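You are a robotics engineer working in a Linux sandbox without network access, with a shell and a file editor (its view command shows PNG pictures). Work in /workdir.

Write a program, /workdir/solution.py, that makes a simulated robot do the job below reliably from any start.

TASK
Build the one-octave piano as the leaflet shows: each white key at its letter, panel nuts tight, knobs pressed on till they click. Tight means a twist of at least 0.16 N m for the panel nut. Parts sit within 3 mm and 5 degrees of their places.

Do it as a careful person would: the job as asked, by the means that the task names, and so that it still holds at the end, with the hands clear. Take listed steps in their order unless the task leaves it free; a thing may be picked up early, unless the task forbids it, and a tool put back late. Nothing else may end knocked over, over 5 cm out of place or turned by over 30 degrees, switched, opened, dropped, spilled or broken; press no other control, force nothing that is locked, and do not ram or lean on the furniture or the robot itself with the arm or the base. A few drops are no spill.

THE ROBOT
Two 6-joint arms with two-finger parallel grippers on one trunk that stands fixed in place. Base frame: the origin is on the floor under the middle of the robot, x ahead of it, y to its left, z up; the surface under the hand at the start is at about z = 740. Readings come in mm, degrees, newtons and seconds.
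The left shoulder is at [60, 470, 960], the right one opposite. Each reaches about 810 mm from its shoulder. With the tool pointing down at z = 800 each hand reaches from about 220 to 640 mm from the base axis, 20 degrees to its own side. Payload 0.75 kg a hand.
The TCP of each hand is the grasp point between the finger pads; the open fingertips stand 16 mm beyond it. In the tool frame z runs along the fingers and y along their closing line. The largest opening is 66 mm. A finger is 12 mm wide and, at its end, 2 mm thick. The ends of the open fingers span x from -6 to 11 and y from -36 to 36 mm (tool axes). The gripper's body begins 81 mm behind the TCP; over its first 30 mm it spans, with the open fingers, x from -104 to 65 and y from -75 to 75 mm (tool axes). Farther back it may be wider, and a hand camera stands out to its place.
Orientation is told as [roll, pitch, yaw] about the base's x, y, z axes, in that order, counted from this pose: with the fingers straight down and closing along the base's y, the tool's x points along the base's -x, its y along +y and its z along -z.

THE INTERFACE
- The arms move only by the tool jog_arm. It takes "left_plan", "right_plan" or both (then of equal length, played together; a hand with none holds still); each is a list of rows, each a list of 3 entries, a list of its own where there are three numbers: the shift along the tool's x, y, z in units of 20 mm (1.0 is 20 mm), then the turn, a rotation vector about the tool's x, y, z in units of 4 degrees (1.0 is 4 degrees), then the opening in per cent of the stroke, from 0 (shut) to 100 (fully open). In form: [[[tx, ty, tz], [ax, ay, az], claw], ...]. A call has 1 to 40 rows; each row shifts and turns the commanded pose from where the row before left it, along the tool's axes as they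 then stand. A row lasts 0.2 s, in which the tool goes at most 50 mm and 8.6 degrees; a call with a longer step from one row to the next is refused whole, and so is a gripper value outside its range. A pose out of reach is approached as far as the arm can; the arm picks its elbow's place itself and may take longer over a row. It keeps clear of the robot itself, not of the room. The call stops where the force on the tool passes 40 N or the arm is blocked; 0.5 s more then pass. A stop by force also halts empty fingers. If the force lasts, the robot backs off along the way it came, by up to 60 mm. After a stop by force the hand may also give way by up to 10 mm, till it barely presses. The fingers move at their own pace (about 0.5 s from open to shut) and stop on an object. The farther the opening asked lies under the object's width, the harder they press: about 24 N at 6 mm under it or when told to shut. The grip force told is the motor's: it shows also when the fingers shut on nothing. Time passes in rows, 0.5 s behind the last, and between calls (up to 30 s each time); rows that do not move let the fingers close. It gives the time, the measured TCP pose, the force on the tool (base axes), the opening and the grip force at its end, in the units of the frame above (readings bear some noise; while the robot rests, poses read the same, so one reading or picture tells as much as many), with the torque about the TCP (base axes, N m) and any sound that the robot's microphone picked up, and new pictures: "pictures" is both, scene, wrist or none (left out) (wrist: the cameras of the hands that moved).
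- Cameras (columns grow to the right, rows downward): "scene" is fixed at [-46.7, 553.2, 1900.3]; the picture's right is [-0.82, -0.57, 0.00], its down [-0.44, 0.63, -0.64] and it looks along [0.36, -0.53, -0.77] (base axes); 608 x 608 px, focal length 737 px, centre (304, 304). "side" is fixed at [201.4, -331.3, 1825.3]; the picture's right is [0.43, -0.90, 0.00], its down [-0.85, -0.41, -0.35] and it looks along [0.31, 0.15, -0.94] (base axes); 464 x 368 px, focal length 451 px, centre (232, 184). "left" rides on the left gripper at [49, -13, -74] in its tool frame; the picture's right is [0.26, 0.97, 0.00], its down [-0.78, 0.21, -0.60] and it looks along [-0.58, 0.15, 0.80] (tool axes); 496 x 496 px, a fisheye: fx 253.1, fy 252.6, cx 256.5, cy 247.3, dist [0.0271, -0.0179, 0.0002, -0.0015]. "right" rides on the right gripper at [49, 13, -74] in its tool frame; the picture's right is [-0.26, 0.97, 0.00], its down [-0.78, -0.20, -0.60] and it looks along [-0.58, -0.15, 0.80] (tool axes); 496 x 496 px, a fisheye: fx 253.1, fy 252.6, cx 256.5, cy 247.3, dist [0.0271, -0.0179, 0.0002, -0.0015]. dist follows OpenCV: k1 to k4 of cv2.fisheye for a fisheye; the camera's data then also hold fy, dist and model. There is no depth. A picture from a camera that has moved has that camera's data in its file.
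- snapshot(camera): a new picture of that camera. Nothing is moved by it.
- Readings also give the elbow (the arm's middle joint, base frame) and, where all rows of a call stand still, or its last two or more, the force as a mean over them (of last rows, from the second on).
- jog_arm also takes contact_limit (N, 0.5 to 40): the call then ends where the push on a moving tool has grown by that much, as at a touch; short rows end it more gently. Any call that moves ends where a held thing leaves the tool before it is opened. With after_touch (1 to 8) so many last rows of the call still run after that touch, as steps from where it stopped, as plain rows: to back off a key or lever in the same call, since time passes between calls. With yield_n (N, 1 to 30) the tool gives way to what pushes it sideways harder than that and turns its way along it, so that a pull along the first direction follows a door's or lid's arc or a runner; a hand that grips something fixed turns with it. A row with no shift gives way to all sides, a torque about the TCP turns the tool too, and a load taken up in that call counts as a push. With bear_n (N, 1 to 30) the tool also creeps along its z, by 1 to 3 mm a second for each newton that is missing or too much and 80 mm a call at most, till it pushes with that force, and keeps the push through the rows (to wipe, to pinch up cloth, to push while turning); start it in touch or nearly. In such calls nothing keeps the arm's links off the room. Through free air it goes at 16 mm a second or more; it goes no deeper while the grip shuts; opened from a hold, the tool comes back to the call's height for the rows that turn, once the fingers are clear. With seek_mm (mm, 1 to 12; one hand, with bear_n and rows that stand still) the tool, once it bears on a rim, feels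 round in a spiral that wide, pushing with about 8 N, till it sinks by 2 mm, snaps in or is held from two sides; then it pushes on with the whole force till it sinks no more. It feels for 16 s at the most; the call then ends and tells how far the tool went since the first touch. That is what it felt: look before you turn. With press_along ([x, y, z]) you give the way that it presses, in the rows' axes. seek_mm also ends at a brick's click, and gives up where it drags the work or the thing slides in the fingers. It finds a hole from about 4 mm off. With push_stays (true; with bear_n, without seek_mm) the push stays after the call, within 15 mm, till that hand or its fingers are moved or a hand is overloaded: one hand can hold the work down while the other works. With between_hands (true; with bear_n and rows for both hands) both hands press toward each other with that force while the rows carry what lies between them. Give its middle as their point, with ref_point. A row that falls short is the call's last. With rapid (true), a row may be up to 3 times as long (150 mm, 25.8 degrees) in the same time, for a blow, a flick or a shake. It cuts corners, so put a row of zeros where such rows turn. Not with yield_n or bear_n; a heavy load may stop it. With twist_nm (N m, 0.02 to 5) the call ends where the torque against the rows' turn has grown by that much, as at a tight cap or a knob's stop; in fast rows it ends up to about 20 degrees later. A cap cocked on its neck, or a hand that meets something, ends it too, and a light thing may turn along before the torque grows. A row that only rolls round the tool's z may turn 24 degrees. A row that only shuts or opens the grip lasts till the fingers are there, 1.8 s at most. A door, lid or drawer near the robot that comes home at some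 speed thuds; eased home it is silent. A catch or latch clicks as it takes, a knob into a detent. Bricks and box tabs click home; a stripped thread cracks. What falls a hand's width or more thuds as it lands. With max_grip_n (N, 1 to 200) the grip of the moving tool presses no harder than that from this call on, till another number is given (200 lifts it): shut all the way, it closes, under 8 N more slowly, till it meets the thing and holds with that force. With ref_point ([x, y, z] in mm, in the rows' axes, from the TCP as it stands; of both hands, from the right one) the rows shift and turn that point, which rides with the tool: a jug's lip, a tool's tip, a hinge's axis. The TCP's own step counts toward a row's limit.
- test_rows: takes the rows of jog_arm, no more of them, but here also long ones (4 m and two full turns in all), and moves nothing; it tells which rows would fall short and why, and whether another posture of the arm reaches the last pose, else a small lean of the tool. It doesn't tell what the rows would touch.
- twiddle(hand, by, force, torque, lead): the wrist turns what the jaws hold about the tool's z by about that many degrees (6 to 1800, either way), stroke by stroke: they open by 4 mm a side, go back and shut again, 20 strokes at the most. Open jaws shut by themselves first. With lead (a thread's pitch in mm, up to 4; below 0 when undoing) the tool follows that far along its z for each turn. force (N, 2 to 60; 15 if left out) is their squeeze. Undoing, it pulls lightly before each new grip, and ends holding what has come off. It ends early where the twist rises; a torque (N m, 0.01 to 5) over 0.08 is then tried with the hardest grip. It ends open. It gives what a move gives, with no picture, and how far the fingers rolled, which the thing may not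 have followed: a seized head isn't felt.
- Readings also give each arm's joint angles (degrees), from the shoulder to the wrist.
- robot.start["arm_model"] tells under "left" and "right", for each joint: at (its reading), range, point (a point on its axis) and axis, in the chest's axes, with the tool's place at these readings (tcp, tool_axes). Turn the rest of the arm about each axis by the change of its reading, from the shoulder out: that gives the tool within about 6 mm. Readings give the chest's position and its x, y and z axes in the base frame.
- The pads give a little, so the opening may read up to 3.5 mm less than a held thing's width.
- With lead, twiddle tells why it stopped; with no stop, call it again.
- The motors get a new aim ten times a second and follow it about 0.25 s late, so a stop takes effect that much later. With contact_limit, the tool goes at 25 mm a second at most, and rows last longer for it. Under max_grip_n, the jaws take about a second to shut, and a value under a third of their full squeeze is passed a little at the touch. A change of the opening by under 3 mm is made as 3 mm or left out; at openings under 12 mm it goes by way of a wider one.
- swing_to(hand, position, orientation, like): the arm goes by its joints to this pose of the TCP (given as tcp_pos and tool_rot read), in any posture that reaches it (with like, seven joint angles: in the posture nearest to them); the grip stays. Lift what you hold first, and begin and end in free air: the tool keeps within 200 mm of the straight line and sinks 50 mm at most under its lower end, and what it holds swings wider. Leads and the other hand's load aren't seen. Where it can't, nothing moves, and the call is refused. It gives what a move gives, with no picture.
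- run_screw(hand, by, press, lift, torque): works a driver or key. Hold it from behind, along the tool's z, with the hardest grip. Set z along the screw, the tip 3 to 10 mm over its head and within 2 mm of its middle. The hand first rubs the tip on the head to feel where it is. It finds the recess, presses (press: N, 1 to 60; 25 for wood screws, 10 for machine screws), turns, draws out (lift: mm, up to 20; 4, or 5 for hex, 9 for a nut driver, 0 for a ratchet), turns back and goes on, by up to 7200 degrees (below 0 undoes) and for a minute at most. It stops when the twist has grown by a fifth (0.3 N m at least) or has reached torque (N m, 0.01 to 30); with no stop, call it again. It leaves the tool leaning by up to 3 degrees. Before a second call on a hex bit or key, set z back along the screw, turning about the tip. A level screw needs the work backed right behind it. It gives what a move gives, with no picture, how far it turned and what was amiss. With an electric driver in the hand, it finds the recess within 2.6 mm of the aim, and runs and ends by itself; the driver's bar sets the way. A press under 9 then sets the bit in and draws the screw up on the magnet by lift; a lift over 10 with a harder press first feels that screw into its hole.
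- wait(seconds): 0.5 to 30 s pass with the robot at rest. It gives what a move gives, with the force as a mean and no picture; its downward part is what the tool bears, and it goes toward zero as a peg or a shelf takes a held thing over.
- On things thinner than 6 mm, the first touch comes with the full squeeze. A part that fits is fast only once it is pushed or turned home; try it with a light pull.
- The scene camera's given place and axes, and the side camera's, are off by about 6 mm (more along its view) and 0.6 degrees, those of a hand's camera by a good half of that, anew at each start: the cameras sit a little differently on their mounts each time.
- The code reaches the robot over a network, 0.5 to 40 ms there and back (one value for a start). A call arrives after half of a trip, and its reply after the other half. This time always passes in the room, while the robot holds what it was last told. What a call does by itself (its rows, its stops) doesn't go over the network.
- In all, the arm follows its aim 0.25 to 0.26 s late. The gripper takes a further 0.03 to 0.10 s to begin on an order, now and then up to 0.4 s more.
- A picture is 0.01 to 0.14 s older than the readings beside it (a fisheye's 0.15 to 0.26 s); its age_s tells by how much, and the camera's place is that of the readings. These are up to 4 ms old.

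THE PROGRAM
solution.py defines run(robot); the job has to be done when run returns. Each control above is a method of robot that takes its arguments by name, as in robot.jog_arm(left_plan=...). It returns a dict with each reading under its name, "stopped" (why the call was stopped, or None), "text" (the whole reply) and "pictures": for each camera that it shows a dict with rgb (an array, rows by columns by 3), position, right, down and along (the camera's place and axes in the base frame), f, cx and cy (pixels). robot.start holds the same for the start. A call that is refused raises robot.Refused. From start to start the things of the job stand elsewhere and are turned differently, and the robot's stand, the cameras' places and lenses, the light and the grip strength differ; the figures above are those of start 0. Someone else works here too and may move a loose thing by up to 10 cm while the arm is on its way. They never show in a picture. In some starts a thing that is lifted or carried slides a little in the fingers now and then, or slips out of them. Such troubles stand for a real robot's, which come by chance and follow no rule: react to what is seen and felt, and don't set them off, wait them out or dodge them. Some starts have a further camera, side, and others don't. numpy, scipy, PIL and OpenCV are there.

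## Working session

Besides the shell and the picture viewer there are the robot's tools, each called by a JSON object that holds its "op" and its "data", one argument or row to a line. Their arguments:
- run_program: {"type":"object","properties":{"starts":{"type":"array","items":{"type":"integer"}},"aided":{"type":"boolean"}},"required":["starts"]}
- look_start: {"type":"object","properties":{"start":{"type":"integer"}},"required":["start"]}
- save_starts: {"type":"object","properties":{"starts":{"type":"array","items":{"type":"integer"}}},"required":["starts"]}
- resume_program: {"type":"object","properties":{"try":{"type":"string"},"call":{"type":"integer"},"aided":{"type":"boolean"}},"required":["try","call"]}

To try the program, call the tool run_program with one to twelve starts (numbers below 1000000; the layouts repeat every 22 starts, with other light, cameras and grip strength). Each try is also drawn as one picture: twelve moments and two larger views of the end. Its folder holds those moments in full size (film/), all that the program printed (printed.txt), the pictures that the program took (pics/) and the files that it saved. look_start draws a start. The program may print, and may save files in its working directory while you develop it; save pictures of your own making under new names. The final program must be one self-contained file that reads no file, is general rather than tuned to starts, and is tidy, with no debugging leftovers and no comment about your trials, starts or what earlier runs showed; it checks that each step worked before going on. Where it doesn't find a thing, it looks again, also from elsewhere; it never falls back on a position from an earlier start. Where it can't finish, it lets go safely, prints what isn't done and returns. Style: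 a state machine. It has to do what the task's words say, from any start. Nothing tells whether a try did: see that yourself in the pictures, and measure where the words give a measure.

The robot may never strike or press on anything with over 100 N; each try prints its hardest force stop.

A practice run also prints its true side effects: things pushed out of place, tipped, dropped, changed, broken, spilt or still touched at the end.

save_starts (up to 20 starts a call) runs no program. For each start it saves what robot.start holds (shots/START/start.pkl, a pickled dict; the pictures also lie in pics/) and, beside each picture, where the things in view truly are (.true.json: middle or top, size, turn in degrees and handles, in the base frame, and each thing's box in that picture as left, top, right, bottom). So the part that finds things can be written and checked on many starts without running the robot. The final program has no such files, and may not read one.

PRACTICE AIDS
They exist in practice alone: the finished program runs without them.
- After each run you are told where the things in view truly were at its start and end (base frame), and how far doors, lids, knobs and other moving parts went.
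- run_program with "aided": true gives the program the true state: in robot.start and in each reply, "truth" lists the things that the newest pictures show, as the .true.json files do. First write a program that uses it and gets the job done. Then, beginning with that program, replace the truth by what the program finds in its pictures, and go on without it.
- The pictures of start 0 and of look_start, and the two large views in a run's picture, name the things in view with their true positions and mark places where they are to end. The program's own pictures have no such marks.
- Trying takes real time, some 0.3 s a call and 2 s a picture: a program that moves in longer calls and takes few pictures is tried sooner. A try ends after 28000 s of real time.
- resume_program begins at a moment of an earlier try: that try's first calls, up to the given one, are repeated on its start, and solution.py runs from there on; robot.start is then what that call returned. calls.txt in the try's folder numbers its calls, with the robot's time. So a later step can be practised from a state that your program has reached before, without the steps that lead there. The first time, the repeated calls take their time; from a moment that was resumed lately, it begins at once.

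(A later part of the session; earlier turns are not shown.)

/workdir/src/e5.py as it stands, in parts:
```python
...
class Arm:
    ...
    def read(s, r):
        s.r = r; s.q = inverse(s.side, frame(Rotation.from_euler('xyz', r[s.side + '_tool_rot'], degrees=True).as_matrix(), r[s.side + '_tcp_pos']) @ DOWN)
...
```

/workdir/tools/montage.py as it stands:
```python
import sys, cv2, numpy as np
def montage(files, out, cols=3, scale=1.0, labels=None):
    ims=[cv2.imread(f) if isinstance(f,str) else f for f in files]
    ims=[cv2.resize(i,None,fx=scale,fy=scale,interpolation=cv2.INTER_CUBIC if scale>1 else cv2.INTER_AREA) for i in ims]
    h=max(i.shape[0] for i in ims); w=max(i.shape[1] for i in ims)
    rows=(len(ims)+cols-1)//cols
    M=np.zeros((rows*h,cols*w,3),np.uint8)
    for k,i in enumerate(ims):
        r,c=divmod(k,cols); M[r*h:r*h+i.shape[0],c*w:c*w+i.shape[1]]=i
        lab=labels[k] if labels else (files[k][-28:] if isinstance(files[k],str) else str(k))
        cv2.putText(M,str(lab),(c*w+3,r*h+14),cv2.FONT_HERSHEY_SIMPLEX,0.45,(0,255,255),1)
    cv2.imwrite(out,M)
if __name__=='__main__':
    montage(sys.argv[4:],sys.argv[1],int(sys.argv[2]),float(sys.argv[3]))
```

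```bash
cd /workdir; cat runs/012_start0/log.txt | cut -c1-170 | sed 's/ poor: $//' | grep -v 'look 00[01]' | head -150
```

```text
[0 0s] SURVEY contact board 
[17 58s] FIND contact board 
[17 58s] PICK contact board right tip [0.   8.9  4.29] lean -15 head 180 span 12 open 24 
[21 76s]    settle 1.2 -> 1.04 in 1
[22 77s]    settle 1.2 -> 1.19 in 0
[24 80s] FIT contact board 
[25 84s] look 0025_015 r 0.2s jump 0.4 case 0.75/541 contact board 0.70/166
[25 84s]    in hand [-1.09 -0.14  0.07  0.3   0.69  0.24] to seat [ 2.8   1.37 29.93  0.08  0.87 -0.33]
[26 85s]    settle 1.1 -> 1.11 in 0
[27 87s] look 0027_016 r 0.2s jump 0.3 case 0.68/445 contact board 0.64/173
[27 87s]    in hand [-1.01 -0.13 -0.2   0.45  0.69  0.22] to seat [ 0.59 -1.53  7.19 -0.12  0.    0.23]
[37 96s]    settle 2.1 -> 1.73 in 10
[38 97s]    h 6.8 [-1.31  1.72  2.98 -1.31  1.76  2.66] [-7.2 -4.9  1.1] 12.1
[39 98s]    h 4.5 [ 0.44  0.39 -0.45  0.44  0.41 -1.08] [2.1 0.4 1.4] 12.1
[40 99s]    h 2.2 [ 1.45 -0.37 -2.32  1.45 -0.38 -1.53] [-0.4 -0.2  0.6] 12.1
[41 100s]    h 0.0 [-0.32  0.94  0.03 -0.32  0.92  0.27] [-7.3 -4.8  1.5] 12.1
[42 101s] look 0042_017 r 0.2s jump 0.1 case 0.68/466 contact board 0.62/165
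[42 101s]    in hand [-1.05 -0.16 -0.11  0.53  0.79  0.28] to seat [-0.35  0.9  -0.11  0.19  0.07 -0.01]
[44 104s] CHECK contact board 
[46 108s] look 0046_018 r 0.3s jump 0.5 case 0.54/730 contact board 0.70/254
[46 108s]    seated [-0.68  0.28 -1.24  0.17 -0.4   0.27]
[46 108s] PULL key C tip [ 25.  -79.9  13.2] from [ 577.52 -119.1 ] -91 to [ 486.52 -149.56] -91
[47 112s] look 0047_019 r 0.5s jump 0.3 case 0.68/360 case 0.68/360
[51 117s]    settle 1.8 -> 1.00 in 3
[52 119s]    settle 0.6 -> 0.57 in 0
[58 134s] look 0058_020 r 0.3s jump 0.4 case 0.79/589 case 0.79/589
[58 134s] PULL key C tip [ 25.  -79.9  13.2] from [ 515.53 -144.89] -91 to [ 487.29 -154.96] -90
[59 143s] look 0059_021 r 0.3s jump 0.7 case 0.68/604 case 0.68/604
[65 150s]    settle 1.9 -> 0.81 in 5
[66 151s]    settle 0.5 -> 0.50 in 0
[72 166s] look 0072_022 r 0.3s jump 0.1 case 0.74/595 case 0.74/595
[72 166s] PICK key C right tip [-4.72  3.    7.44] lean 5 head -90 span 13 open 25 
[73 170s] look 0073_023 r 0.5s jump 0.4 case 0.69/216 key C 0.88/126
[75 174s]    settle 2.8 -> 0.28 in 1
[79 178s]    settle 2.8 -> 2.17 in 3
[81 181s] FIT key C 
[82 187s] look 0082_024 r 0.4s jump 0.5 case 0.77/351 key C 0.67/94
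[82 187s]    in hand [1.27 0.02 0.12 0.28 0.26 0.31] to seat [ 1.67 -1.06 34.09 -0.41 -0.63 -0.42]
[87 192s]    settle 1.4 -> 0.44 in 4
[88 194s] look 0088_025 r 0.2s jump 0.1 case 0.75/345 key C 0.65/95
[88 194s]    in hand [1.33 0.02 0.03 0.38 0.06 0.26] to seat [ 0.22  0.12 16.16  0.37 -0.06  0.2 ]
[98 204s]    settle 0.8 -> 1.24 in 10
[99 205s]    h 12.9 [-1.12  1.    2.47 -1.37  1.    3.01] [ 0.8  0.9 -0.9] 12.2
[100 206s]    h 10.7 [-2.09  1.1   0.61 -1.78  1.09  1.15] [-1.6 -0.2  0.4] 12.2
[101 207s]    h 8.6 [-2.3   0.99  4.   -1.84  0.98  4.15] [-6.2 -5.4 -0.8] 12.2
[102 208s]    h 6.4 [-2.53  1.43  3.08 -2.83  1.43  3.63] [0.5 0.8 3.6] 12.2
[103 209s]    h 4.3 [-1.77  0.84  1.97 -2.01  0.84  2.15] [-6.8 -5.8  3.2] 12.2
[104 210s]    h 2.1 [-1.45  1.32  3.42 -1.29  1.32  3.59] [-2.6 -1.6  5.1] 12.2
[105 210s]    h 0.0 [-1.54  1.47  5.04 -1.37  1.47  5.41] [-0.3  0.6 13.2] 12.2
[106 211s] look 0106_026 r 0.4s jump 0.5 case 0.74/360 key C 0.84/95
[106 211s]    in hand [ 1.22 -0.09  0.38  0.7  -6.7  -0.13] to seat [-1.41  2.14  4.76  6.96 -0.22  0.23]
[108 215s] CHECK key C 
[110 218s] look 0110_027 r 0.3s jump 0.3 case 0.73/589 key C 0.87/135
[110 218s]    seated [-0.68  0.91 -1.18  0.11  0.18  0.22]
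[110 218s] PICK key D right tip [0.   3.   4.71] lean 20 head -90 span 13 open 25 
[111 222s] look 0111_028 r 0.3s jump 0.6 case 0.66/186 key D 0.85/133
[113 225s]    settle 1.7 -> 1.01 in 1
[117 229s]    settle 2.0 -> 2.83 in 3
[119 232s] FIT key D 
[120 237s] look 0120_029 r 0.3s jump 0.3 case 0.77/362 key D 0.76/97
[120 237s]    in hand [-0.71  0.14 -2.3   0.22  0.29  0.07] to seat [-0.33 -0.39 31.89 -0.55 -0.41 -0.28]
[122 239s]    settle 1.6 -> 0.36 in 1
[123 241s] look 0123_030 r 0.2s jump 0.2 case 0.77/318 key D 0.76/96
[123 241s]    in hand [-0.73  0.19 -2.35  0.2   0.16  0.04] to seat [-0.21 -0.34 13.77  0.07 -0.14  0.32]
[133 250s]    settle 0.9 -> 0.86 in 10
[134 251s]    h 12.9 [-0.15  0.47 -2.27 -0.55  0.47 -2.12] [0.4 0.7 0.9] 12.2
[135 252s]    h 10.7 [-0.85  0.27  1.36 -1.32  0.27  1.69] [-2.2 -3.4 -0.5] 12.2
[136 253s]    h 8.6 [-0.13  0.28 -1.07  0.5   0.28 -1.31] [-0.5  0.2  1.7] 12.2
[137 254s]    h 6.4 [-0.59  0.22  1.04 -0.51  0.21  1.4 ] [1.6 0.4 0.6] 12.2
[138 255s]    h 4.3 [ 0.42  0.29 -0.4   0.58  0.29 -0.4 ] [0.5 0.9 1.1] 12.2
[139 256s]    h 2.1 [-1.    0.28  0.45 -0.59  0.28  0.23] [-4.1 -4.9  1. ] 12.2
[140 256s]    h 0.0 [-0.71  0.59 -0.03 -0.32  0.59  0.36] [ 4.4  5.6 -2.1] 12.2
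[141 257s] look 0141_031 r 0.2s jump 0.2 case 0.73/283 key D 0.77/95
[141 257s]    in hand [-0.76  0.17 -2.25  0.12 -0.22  0.04] to seat [-0.54  0.73 -0.05  0.55  0.21 -0.19]
[143 261s] CHECK key D 
[145 264s] look 0145_032 r 0.3s jump 0.4 case 0.75/540 key D 0.89/138
[145 264s]    seated [-0.44  0.74 -0.96  0.15  0.37 -0.21]
[145 264s] PICK key E left tip [4.72 3.   4.29] lean 15 head -90 span 13 open 25 [390.  25.]
[147 276s] look 0147_033 l 0.5s jump 0.9 case 0.05/0 key E 0.87/132
[151 282s]    settle 1.4 -> 0.40 in 3
[155 286s]    settle 2.1 -> 1.50 in 3
[157 289s] SET_DOWN key E 
[158 294s] look 0158_034 l 0.2s jump 1.3 case 0.60/219 key E 0.72/89
[158 294s]    in hand [ 0.03  0.19 -1.27  0.28 -0.73  0.22] to seat [-146.76  -93.11    9.33    0.37   -0.5   -10.08]
[161 298s]    settle 2.9 -> 0.69 in 2
[164 303s] PICK key E right tip [ 4.72 16.    3.87] lean 10 head -90 span 13 open 25 
[166 315s] look 0166_035 r 0.2s jump 0.5 case 0.67/228 key E 0.85/136
[173 322s]    settle 4.8 -> 0.55 in 6
[176 326s]    settle 2.0 -> 1.01 in 2
[178 329s] FIT key E 
[179 333s] look 0179_036 r 0.5s jump 0.4 case 0.83/384 key E 0.74/91
[179 333s]    in hand [-0.24  0.06 -1.65 -0.23 -0.12  0.21] to seat [ 0.34  1.73 36.23  0.47  0.47 -0.43]
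[182 337s]    settle 3.4 -> 0.40 in 2
[183 339s] look 0183_037 r 0.2s jump 0.2 case 0.83/314 key E 0.76/93
[183 339s]    in hand [-0.27  0.11 -1.73 -0.45 -0.2   0.24] to seat [ 0.23 -0.57 17.58  0.16  0.29 -0.03]
[193 348s]    settle 1.5 -> 1.23 in 10
[194 349s]    h 12.9 [-0.49 -0.5  -0.48 -0.5  -0.5  -0.76] [-2.3 -2.5  2.4] 11.7
[195 350s]    h 10.7 [-0.94  0.29  0.59 -0.59  0.29  0.7 ] [ 0.  -1.   2.7] 11.7
[196 351s]    h 8.6 [ 0.19  0.33 -1.32  0.44  0.33 -1.58] [-1.2 -1.   1.1] 11.7
[197 352s]    h 6.4 [-0.47  0.6   0.55 -0.44  0.6   0.68] [ 1.5  0.9 -3. ] 11.7
[198 353s]    h 4.3 [-0.49  1.04 -2.42 -0.23  1.04 -2.28] [ 0.2 -0.3  1.6] 11.7
[199 354s]    h 2.1 [-0.17  0.89 -0.13 -0.33  0.89 -0.18] [ 0.8 -1.  -2.8] 11.7
[200 354s]    h 0.0 [-0.61  1.01  0.01 -0.38  1.01 -0.04] [ 0.1 -1.3  2.1] 11.7
[201 355s] look 0201_038 r 0.2s jump 0.2 case 0.81/277 key E 0.78/94
[201 355s]    in hand [-0.26  0.11 -1.74 -0.45 -0.4   0.25] to seat [-0.33  1.11 -0.2   0.12  0.03 -0.11]
[203 359s] CHECK key E 
[205 362s] look 0205_039 r 0.3s jump 0.1 case 0.78/580 key E 0.88/142
[205 362s]    seated [-0.42  0.99 -1.15  0.31  0.17 -0.15]
[205 362s] PICK key F right tip [-5.06  3.    7.44] lean 5 head -90 span 13 open 25 
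[206 367s] look 0206_040 r 0.1s jump 1.0 case 0.62/260 key F 0.80/125
[207 369s]    settle 0.9 -> 0.93 in 0
[210 372s]    settle 2.1 -> 0.46 in 2
[212 376s] FIT key F 
[213 380s] look 0213_041 r 0.3s jump 0.2 case 0.80/374 key F 0.67/96
[213 380s]    in hand [-0.16  0.08 -1.28  0.09  0.34  0.67] to seat [-2.5   0.02 37.1  -0.23 -0.15 -0.57]
[215 383s]    settle 2.1 -> 1.06 in 1
[216 385s] look 0216_042 r 0.3s jump 0.2 case 0.76/371 key F 0.67/97
[216 385s]    in hand [-0.15  0.07 -1.29 -0.05  0.03  0.58] to seat [ 2.78 -2.59 13.16 -0.15 -0.3   0.45]
[225 393s]    settle 4.2 -> 0.24 in 9
[226 394s]    h 12.8 [-0.25  0.11  0.68 -0.45  0.11  0.74] [-5.2 -4.7  0.7] 12.2
[227 395s]    h 10.5 [-0.4   0.62  0.78 -0.6   0.62  1.23] [1.5 0.5 1.2] 12.2
[228 396s]    h 8.2 [-0.22  0.69  1.47 -0.    0.69  1.54] [-4.8 -3.9 -0.4] 12.2
[229 397s]    h 6.0 [-0.46  0.9   0.47 -0.04  0.9   0.92] [ 0.3 -1.8  1. ] 12.2
[230 398s] look 0230_043 r 0.3s jump 0.1 case 0.78/388 key F 0.81/99
[230 398s]    in hand [-0.12  0.06 -1.23 -0.28 -0.22  0.48] to seat [-0.16  0.82  6.27  0.5   0.32 -0.03]
[232 402s] CHECK key F 
[234 404s] look 0234_044 r 0.3s jump 0.2 case 0.77/610 key F 0.79/134 poor: top panel 0.34/43
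[234 404s]    seated [ 0.41  0.7  -1.55  0.76  0.14  0.31]
[234 404s] end; real 491 s, cpu 37 s
```

```bash
cd /workdir; cat > tools/a1.py <<'E'
exec(open('/workdir/tools/dl.py').read())
M=pickle.load(open(sys.argv[1]+'/moves.pkl','rb')); a,b=int(sys.argv[2]),int(sys.argv[3]); prev=None
for n,t,side,q0,A,q,tg,sag,fr,st,F,gap in M:
    if a<=n<=b and tg is not None:
        print(n,len(A),' | '.join('want%6.2f aim%6.2f got%6.2f lag%6.2f'%(tg[j]-q0[j],A[-1,j]-prev[j],q[j]-q0[j],A[-1,j]-q[j]) for j in map(int,sys.argv[4])))
    prev=A[-1]
print(q)
E
python tools/a1.py runs/012_start0 26 41 0124; python tools/a1.py runs/012_start0 123 140 0124;  python tools/a1.py runs/012_start0 214 229 0124
```

```text
26 3 want  0.55 aim  0.53 got  0.44 lag  0.17 | want  1.39 aim  1.23 got  1.35 lag -0.03 | want -1.37 aim -1.01 got -1.27 lag -1.58 | want  0.40 aim -0.01 got  0.28 lag  0.38
27 7 want  0.11 aim  0.08 got  0.10 lag  0.15 | want  1.18 aim  1.17 got  0.99 lag  0.16 | want  0.20 aim  1.58 got  1.06 lag -1.06 | want -1.28 aim -1.84 got -1.91 lag  0.44
28 2 want  0.00 aim -0.07 got  0.01 lag  0.07 | want  0.15 aim  0.09 got  0.44 lag -0.19 | want -0.66 aim -1.27 got -0.84 lag -1.49 | want  0.35 aim  0.24 got  0.39 lag  0.29
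29 2 want -0.01 aim -0.02 got  0.01 lag  0.03 | want -0.29 aim -1.13 got -0.10 lag -1.22 | want  0.18 aim  1.09 got  0.20 lag -0.60 | want -0.05 aim -0.36 got -0.10 lag  0.03
30 2 want -0.02 aim -0.02 got -0.00 lag  0.01 | want -0.19 aim -0.14 got -0.01 lag -1.35 | want -0.01 aim -0.62 got  0.23 lag -1.45 | want  0.05 aim  0.35 got -0.28 lag  0.66
31 2 want -0.02 aim  0.01 got  0.06 lag -0.04 | want -0.18 aim -0.13 got  0.07 lag -1.55 | want -0.23 aim -0.34 got -0.34 lag -1.44 | want  0.32 aim  0.09 got  0.35 lag  0.40
32 2 want -0.08 aim -0.03 got -0.06 lag -0.02 | want -0.26 aim -0.18 got -0.00 lag -1.72 | want  0.11 aim  0.98 got -0.00 lag -0.46 | want -0.02 aim -0.32 got  0.30 lag -0.23
33 2 want -0.02 aim  0.02 got  0.01 lag  0.00 | want -0.26 aim -0.18 got -0.08 lag -1.83 | want  0.12 aim  0.08 got -0.08 lag -0.29 | want -0.33 aim -0.08 got -0.09 lag -0.22
34 2 want -0.03 aim -0.01 got  0.04 lag -0.05 | want -0.18 aim -0.13 got -0.00 lag -1.95 | want  0.21 aim  0.15 got -0.02 lag -0.12 | want -0.24 aim -0.07 got -0.10 lag -0.19
35 2 want -0.07 aim -0.02 got  0.00 lag -0.07 | want -0.18 aim -0.13 got -0.01 lag -2.07 | want  0.23 aim  0.16 got -0.00 lag  0.04 | want -0.14 aim -0.04 got  0.01 lag -0.24
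36 2 want -0.07 aim -0.05 got  0.02 lag -0.14 | want -0.17 aim -0.12 got -0.10 lag -2.09 | want  0.23 aim  0.16 got  0.18 lag  0.02 | want -0.15 aim -0.04 got -0.17 lag -0.10
37 2 want -0.08 aim -0.06 got -0.02 lag -0.18 | want -0.07 aim -0.05 got  0.04 lag -2.19 | want  0.05 aim  0.03 got  0.23 lag -0.18 | want  0.02 aim  0.41 got -0.06 lag  0.36
38 2 want -0.06 aim -0.04 got -0.01 lag -0.21 | want  0.09 aim  1.85 got  0.12 lag -0.45 | want -0.15 aim -1.31 got -0.75 lag -0.74 | want -0.15 aim -0.63 got  0.06 lag -0.33
39 2 want -0.05 aim  0.00 got -0.20 lag -0.00 | want  0.18 aim  0.21 got  0.31 lag -0.56 | want  0.63 aim  1.25 got  0.57 lag -0.06 | want -0.44 aim -0.23 got -0.45 lag -0.11
40 2 want  0.16 aim  0.26 got  0.12 lag  0.14 | want  0.08 aim  0.21 got  0.22 lag -0.57 | want  0.09 aim  0.03 got  0.14 lag -0.17 | want -0.22 aim -0.23 got -0.14 lag -0.21
41 2 want  0.04 aim  0.00 got  0.10 lag  0.05 | want  0.07 aim  0.21 got  0.16 lag -0.52 | want -0.03 aim -1.03 got -0.27 lag -0.93 | want -0.31 aim -0.23 got -0.34 lag -0.09
[38.93 43.14 68.68 -5.81 62.82 41.29]
123 7 want -0.03 aim  0.10 got -0.00 lag -0.04 | want  1.52 aim  1.56 got  1.69 lag -0.35 | want  0.14 aim  0.18 got  0.07 lag -0.03 | want -1.50 aim -1.56 got -1.48 lag -0.34
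124 2 want -0.07 aim -0.17 got -0.06 lag -0.14 | want -0.11 aim -1.80 got -0.09 lag -2.05 | want -0.07 aim -1.22 got  0.06 lag -1.31 | want  0.16 aim  0.64 got -0.26 lag  0.56
125 2 want -0.02 aim  0.10 got  0.01 lag -0.06 | want -0.02 aim  0.48 got -0.01 lag -1.56 | want -0.14 aim -0.10 got -0.42 lag -0.99 | want  0.43 aim  0.12 got  0.51 lag  0.17
126 2 want -0.03 aim -0.05 got -0.01 lag -0.10 | want -0.01 aim  0.17 got  0.01 lag -1.41 | want  0.28 aim  1.25 got  0.30 lag -0.04 | want -0.08 aim -0.55 got -0.28 lag -0.11
127 2 want -0.02 aim  0.05 got -0.02 lag -0.02 | want -0.02 aim -0.26 got -0.07 lag -1.60 | want -0.02 aim -0.78 got  0.10 lag -0.92 | want  0.19 aim  0.54 got  0.21 lag  0.23
128 2 want  0.01 aim  0.11 got  0.04 lag  0.04 | want  0.05 aim  1.35 got  0.01 lag -0.26 | want -0.12 aim -0.28 got -0.12 lag -1.08 | want -0.02 aim -0.34 got  0.01 lag -0.13
129 2 want -0.04 aim -0.20 got  0.03 lag -0.19 | want  0.04 aim -0.03 got  0.02 lag -0.31 | want  0.00 aim  0.54 got -0.03 lag -0.50 | want -0.03 aim -0.09 got  0.03 lag -0.25
130 2 want -0.07 aim -0.06 got -0.03 lag -0.22 | want  0.01 aim -0.51 got  0.02 lag -0.85 | want  0.03 aim  0.42 got  0.02 lag -0.10 | want -0.06 aim -0.06 got  0.02 lag -0.33
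131 2 want -0.04 aim -0.02 got -0.04 lag -0.21 | want -0.01 aim -0.48 got -0.02 lag -1.31 | want  0.01 aim -0.32 got -0.02 lag -0.40 | want -0.08 aim -0.02 got  0.03 lag -0.38
132 2 want -0.00 aim  0.19 got  0.00 lag -0.02 | want  0.01 aim  0.40 got  0.06 lag -0.97 | want  0.03 aim  0.30 got -0.15 lag  0.05 | want -0.11 aim -0.03 got -0.04 lag -0.37
133 2 want -0.01 aim -0.02 got  0.05 lag -0.08 | want -0.05 aim -1.11 got -0.06 lag -2.02 | want  0.18 aim  0.09 got  0.14 lag  0.01 | want -0.07 aim -0.02 got  0.20 lag -0.59
134 2 want -0.05 aim -0.18 got -0.09 lag -0.17 | want  0.24 aim  2.00 got  0.46 lag -0.48 | want  0.07 aim  0.06 got  0.14 lag -0.07 | want -0.51 aim -0.31 got -0.99 lag  0.08
135 2 want  0.04 aim  0.42 got  0.15 lag  0.10 | want  0.00 aim -0.58 got -0.04 lag -1.02 | want -0.04 aim -1.03 got -0.24 lag -0.85 | want  0.24 aim  0.36 got  0.40 lag  0.04
136 2 want -0.11 aim -0.43 got -0.15 lag -0.17 | want  0.27 aim  1.03 got  0.50 lag -0.49 | want  0.22 aim  1.07 got  0.00 lag  0.22 | want -0.39 aim -0.83 got -0.25 lag -0.53
137 2 want  0.04 aim  0.42 got  0.12 lag  0.13 | want  0.00 aim -0.60 got -0.08 lag -1.00 | want  0.24 aim  0.02 got  0.19 lag  0.05 | want -0.37 aim -0.23 got -0.31 lag -0.46
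138 2 want -0.08 aim -0.43 got -0.19 lag -0.11 | want  0.32 aim  1.05 got  0.26 lag -0.20 | want  0.07 aim  0.02 got  0.27 lag -0.21 | want -0.30 aim -0.23 got -0.59 lag -0.10
139 2 want  0.11 aim  0.42 got  0.18 lag  0.14 | want  0.29 aim  0.23 got  0.55 lag -0.52 | want -0.19 aim -1.05 got -0.83 lag -0.44 | want  0.06 aim  0.36 got  0.71 lag -0.45
140 2 want -0.08 aim -0.43 got -0.05 lag -0.24 | want -0.03 aim -1.30 got -0.02 lag -1.80 | want  0.64 aim  1.07 got  0.64 lag -0.00 | want -0.87 aim -0.82 got -1.05 lag -0.22
[38.93 43.14 68.68 -5.81 62.82 41.29]
214 3 want -0.20 aim -0.04 got -0.06 lag -0.28 | want  0.14 aim  0.21 got  0.29 lag -0.73 | want  1.42 aim  1.24 got  0.97 lag  0.61 | want -1.87 aim -1.63 got -1.58 lag -0.70
215 2 want -0.15 aim -0.10 got -0.19 lag -0.20 | want -0.15 aim -1.93 got -0.34 lag -2.32 | want  0.45 aim  0.31 got  0.55 lag  0.38 | want -0.30 aim -0.09 got -0.21 lag -0.58
216 7 want  0.04 aim  0.23 got  0.02 lag  0.01 | want  1.48 aim  3.15 got  1.37 lag -0.54 | want  0.35 aim  0.38 got  0.99 lag -0.23 | want -1.82 aim -1.76 got -1.79 lag -0.55
217 2 want  0.00 aim -0.07 got -0.02 lag -0.04 | want  0.35 aim  0.32 got  0.34 lag -0.56 | want -1.08 aim -1.36 got -1.28 lag -0.31 | want  0.44 aim  0.76 got  0.70 lag -0.49
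218 2 want  0.02 aim  0.06 got  0.00 lag  0.03 | want  0.01 aim -0.61 got  0.00 lag -1.17 | want  0.20 aim  0.55 got  0.00 lag  0.23 | want -0.26 aim -0.32 got  0.00 lag -0.81
219 2 want  0.02 aim  0.00 got  0.01 lag  0.02 | want  0.01 aim -0.00 got -0.01 lag -1.16 | want  0.20 aim  0.14 got  0.03 lag  0.34 | want -0.26 aim -0.07 got -0.03 lag -0.86
220 2 want  0.02 aim -0.02 got -0.01 lag  0.01 | want  0.02 aim  0.14 got  0.03 lag -1.05 | want  0.17 aim  0.12 got  0.22 lag  0.24 | want -0.24 aim -0.07 got -0.25 lag -0.67
221 2 want  0.03 aim  0.04 got  0.01 lag  0.04 | want -0.01 aim -0.60 got -0.06 lag -1.60 | want -0.05 aim -0.60 got  0.00 lag -0.36 | want  0.01 aim  0.23 got -0.12 lag -0.32
222 2 want  0.02 aim -0.03 got  0.01 lag -0.00 | want  0.05 aim  1.08 got  0.06 lag -0.57 | want -0.05 aim -0.04 got -0.11 lag -0.29 | want  0.14 aim  0.11 got -0.11 lag -0.10
223 2 want  0.01 aim -0.04 got  0.01 lag -0.05 | want -0.01 aim -1.18 got -0.07 lag -1.68 | want  0.05 aim  0.60 got  0.05 lag  0.26 | want  0.25 aim  0.07 got  0.44 lag -0.47
224 2 want -0.00 aim -0.03 got  0.00 lag -0.08 | want  0.06 aim  1.17 got  0.02 lag -0.53 | want  0.00 aim -0.26 got  0.16 lag -0.16 | want -0.20 aim -0.40 got -0.69 lag -0.19
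225 2 want -0.00 aim -0.01 got -0.01 lag -0.08 | want  0.03 aim -0.09 got -0.01 lag -0.62 | want -0.16 aim -0.30 got -0.00 lag -0.46 | want  0.49 aim  0.39 got  0.29 lag -0.09
226 2 want  0.01 aim  0.04 got  0.01 lag -0.05 | want  0.26 aim  0.33 got  0.18 lag -0.47 | want -0.09 aim -0.05 got -0.10 lag -0.41 | want -0.07 aim -0.51 got -0.08 lag -0.52
227 2 want -0.00 aim -0.04 got -0.03 lag -0.05 | want  0.29 aim  0.22 got  0.07 lag -0.33 | want  0.06 aim  0.69 got  0.28 lag  0.01 | want -0.26 aim -0.27 got -0.64 lag -0.15
228 2 want  0.03 aim  0.10 got  0.01 lag  0.04 | want  0.43 aim  0.22 got  0.41 lag -0.52 | want -0.17 aim -0.59 got -0.44 lag -0.15 | want  0.10 aim  0.02 got  0.39 lag -0.53
229 2 want  0.02 aim -0.04 got -0.01 lag  0.01 | want  0.25 aim  0.22 got  0.14 lag -0.44 | want  0.31 aim  0.69 got  0.38 lag  0.16 | want -0.56 aim -0.56 got -0.79 lag -0.29
[38.93 43.14 68.68 -5.81 62.82 41.29]
```

```bash
cd /workdir; cat src/e5.py src/e6.py | cut -c1-220; ls runs/007_start4 runs/008_start4; head -c 1500 runs/008_start4/printed.txt
```

```text
import pickle
class Arm:
    def __init__(s, robot, side):
        s.robot, s.side = robot, side; s.read(robot.start); s.aim = forward(side, s.q); s.log = []
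        s.sag = np.array([0, -.35, 0, 0, -.3, 0.]); s.band = np.array([.17, .85, .55, .3, .45, .3])
    def read(s, r):
        s.r = r; s.q = inverse(s.side, frame(Rotation.from_euler('xyz', r[s.side + '_tool_rot'], degrees=True).as_matrix(), r[s.side + '_tcp_pos']) @ DOWN)
    def send(s, qs, pictures):
        rows = []
        for q in qs:
            T = forward(s.side, q); d = untwist(inv(s.aim) @ T); rows.append([list(d[:3] / 20), list(d[3:] / 4), 100]); s.aim = T
        while rows:
            r = s.robot.jog_arm(**{s.side + '_plan': rows[:40]}, pictures=pictures if len(rows) <= 40 else 'none'); rows = rows[40:]
        s.read(r); return r
    def go(s, q1, tag, pictures='wrist', hold=2):
        q0 = s.q; d = untwist(inv(forward(s.side, q0)) @ forward(s.side, q1)); n = int(max(norm(d[:3]) / 25, np.abs(q1 - q0).sum() / 6)) + 1
        sign = np.sign(q1 - q0) * (np.abs(q1 - q0) > .02)
        qs = [q0 + (q1 - q0) * k / n + s.sag + sign * s.band for k in range(0 if n > 1 else 1, n + 1)]
        push = qs[-1]; qs += [push] * hold + [q1 + s.sag] * 2
        r = s.send(qs, pictures)
        s.log.append((tag, q0, q1, push, s.q, dict(r)))
        err = (q1 - s.q); 
        if tag == 'fine':
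            e = np.clip(err, -.3, .3) * np.abs(sign); s.sag += .35 * e; s.band += .25 * e * sign
        elif tag == 'trim':
            s.sag += .5 * err * np.abs(sign)
        return r
def lean(hand, p, ang, yaw=0.0):
    d = np.array(p[:2]) - SHOULDER[hand][:2]; d = d / norm(d)
    return shift(*p) @ twist([0, 0, 0, d[1] * ang, -d[0] * ang, 0]) @ turn(2, yaw) @ DOWN

def run(robot):
    A = Arm(robot, 'right'); log = []
    home = inverse('right', lean('right', [480, -170, 850], 10, 0)); A.go(home, 'look', 'none'); A.go(home, 'look', 'none')
    base = home + A.sag; B = A.band
    def do(u, n=1):
        r = A.send([base + u * B] * n, 'none'); log.append((r['clock'], u * B, A.q - home, r['right_contact_force']))
    try:
        for u in np.r_[np.arange(0, 3, .12), np.arange(3, -3, -.12), np.arange(-3, 0, .12)]: do(u)
        for u in (3, 2, -3, -2, 1, 0.5):
            for k in range(4): do(u)
            for k in range(3): do(u, 10)
    finally:
        pickle.dump(log, open('log.pkl', 'wb'))
def run(robot):
    A = Arm(robot, 'right'); log = []
    home = inverse('right', lean('right', [480, -170, 850], 10, 0)); A.go(home, 'look', 'none'); A.go(home, 'look', 'none')
    base = home + A.sag; E = np.eye(6)
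    def do(tag, us):
        r = A.send([base + u for u in us], 'none'); log.append((tag, us[-1], A.q - home, np.array(r['right_joint angles'])[[0,1,3,4,5,6]] - home))
    try:
        for j, step in ((5, .1), (4, .06), (3, .08), (2, .07), (0, .04)):
            for kick in (0, 3):
                do('reset', [-E[j] * step * 10] * 2)
                for k in range(22):
                    u = E[j] * step * k
                    do((j, kick), [u + kick * E[5], u] if kick else [u])
    finally:
        pickle.dump(log, open('log.pkl', 'wb'))
runs/007_start4:
calls.txt
film
film.png
log.pkl
pics
printed.txt
solution.py

runs/008_start4:
calls.txt
film
film.png
log.pkl
pics
printed.txt
solution.py
```

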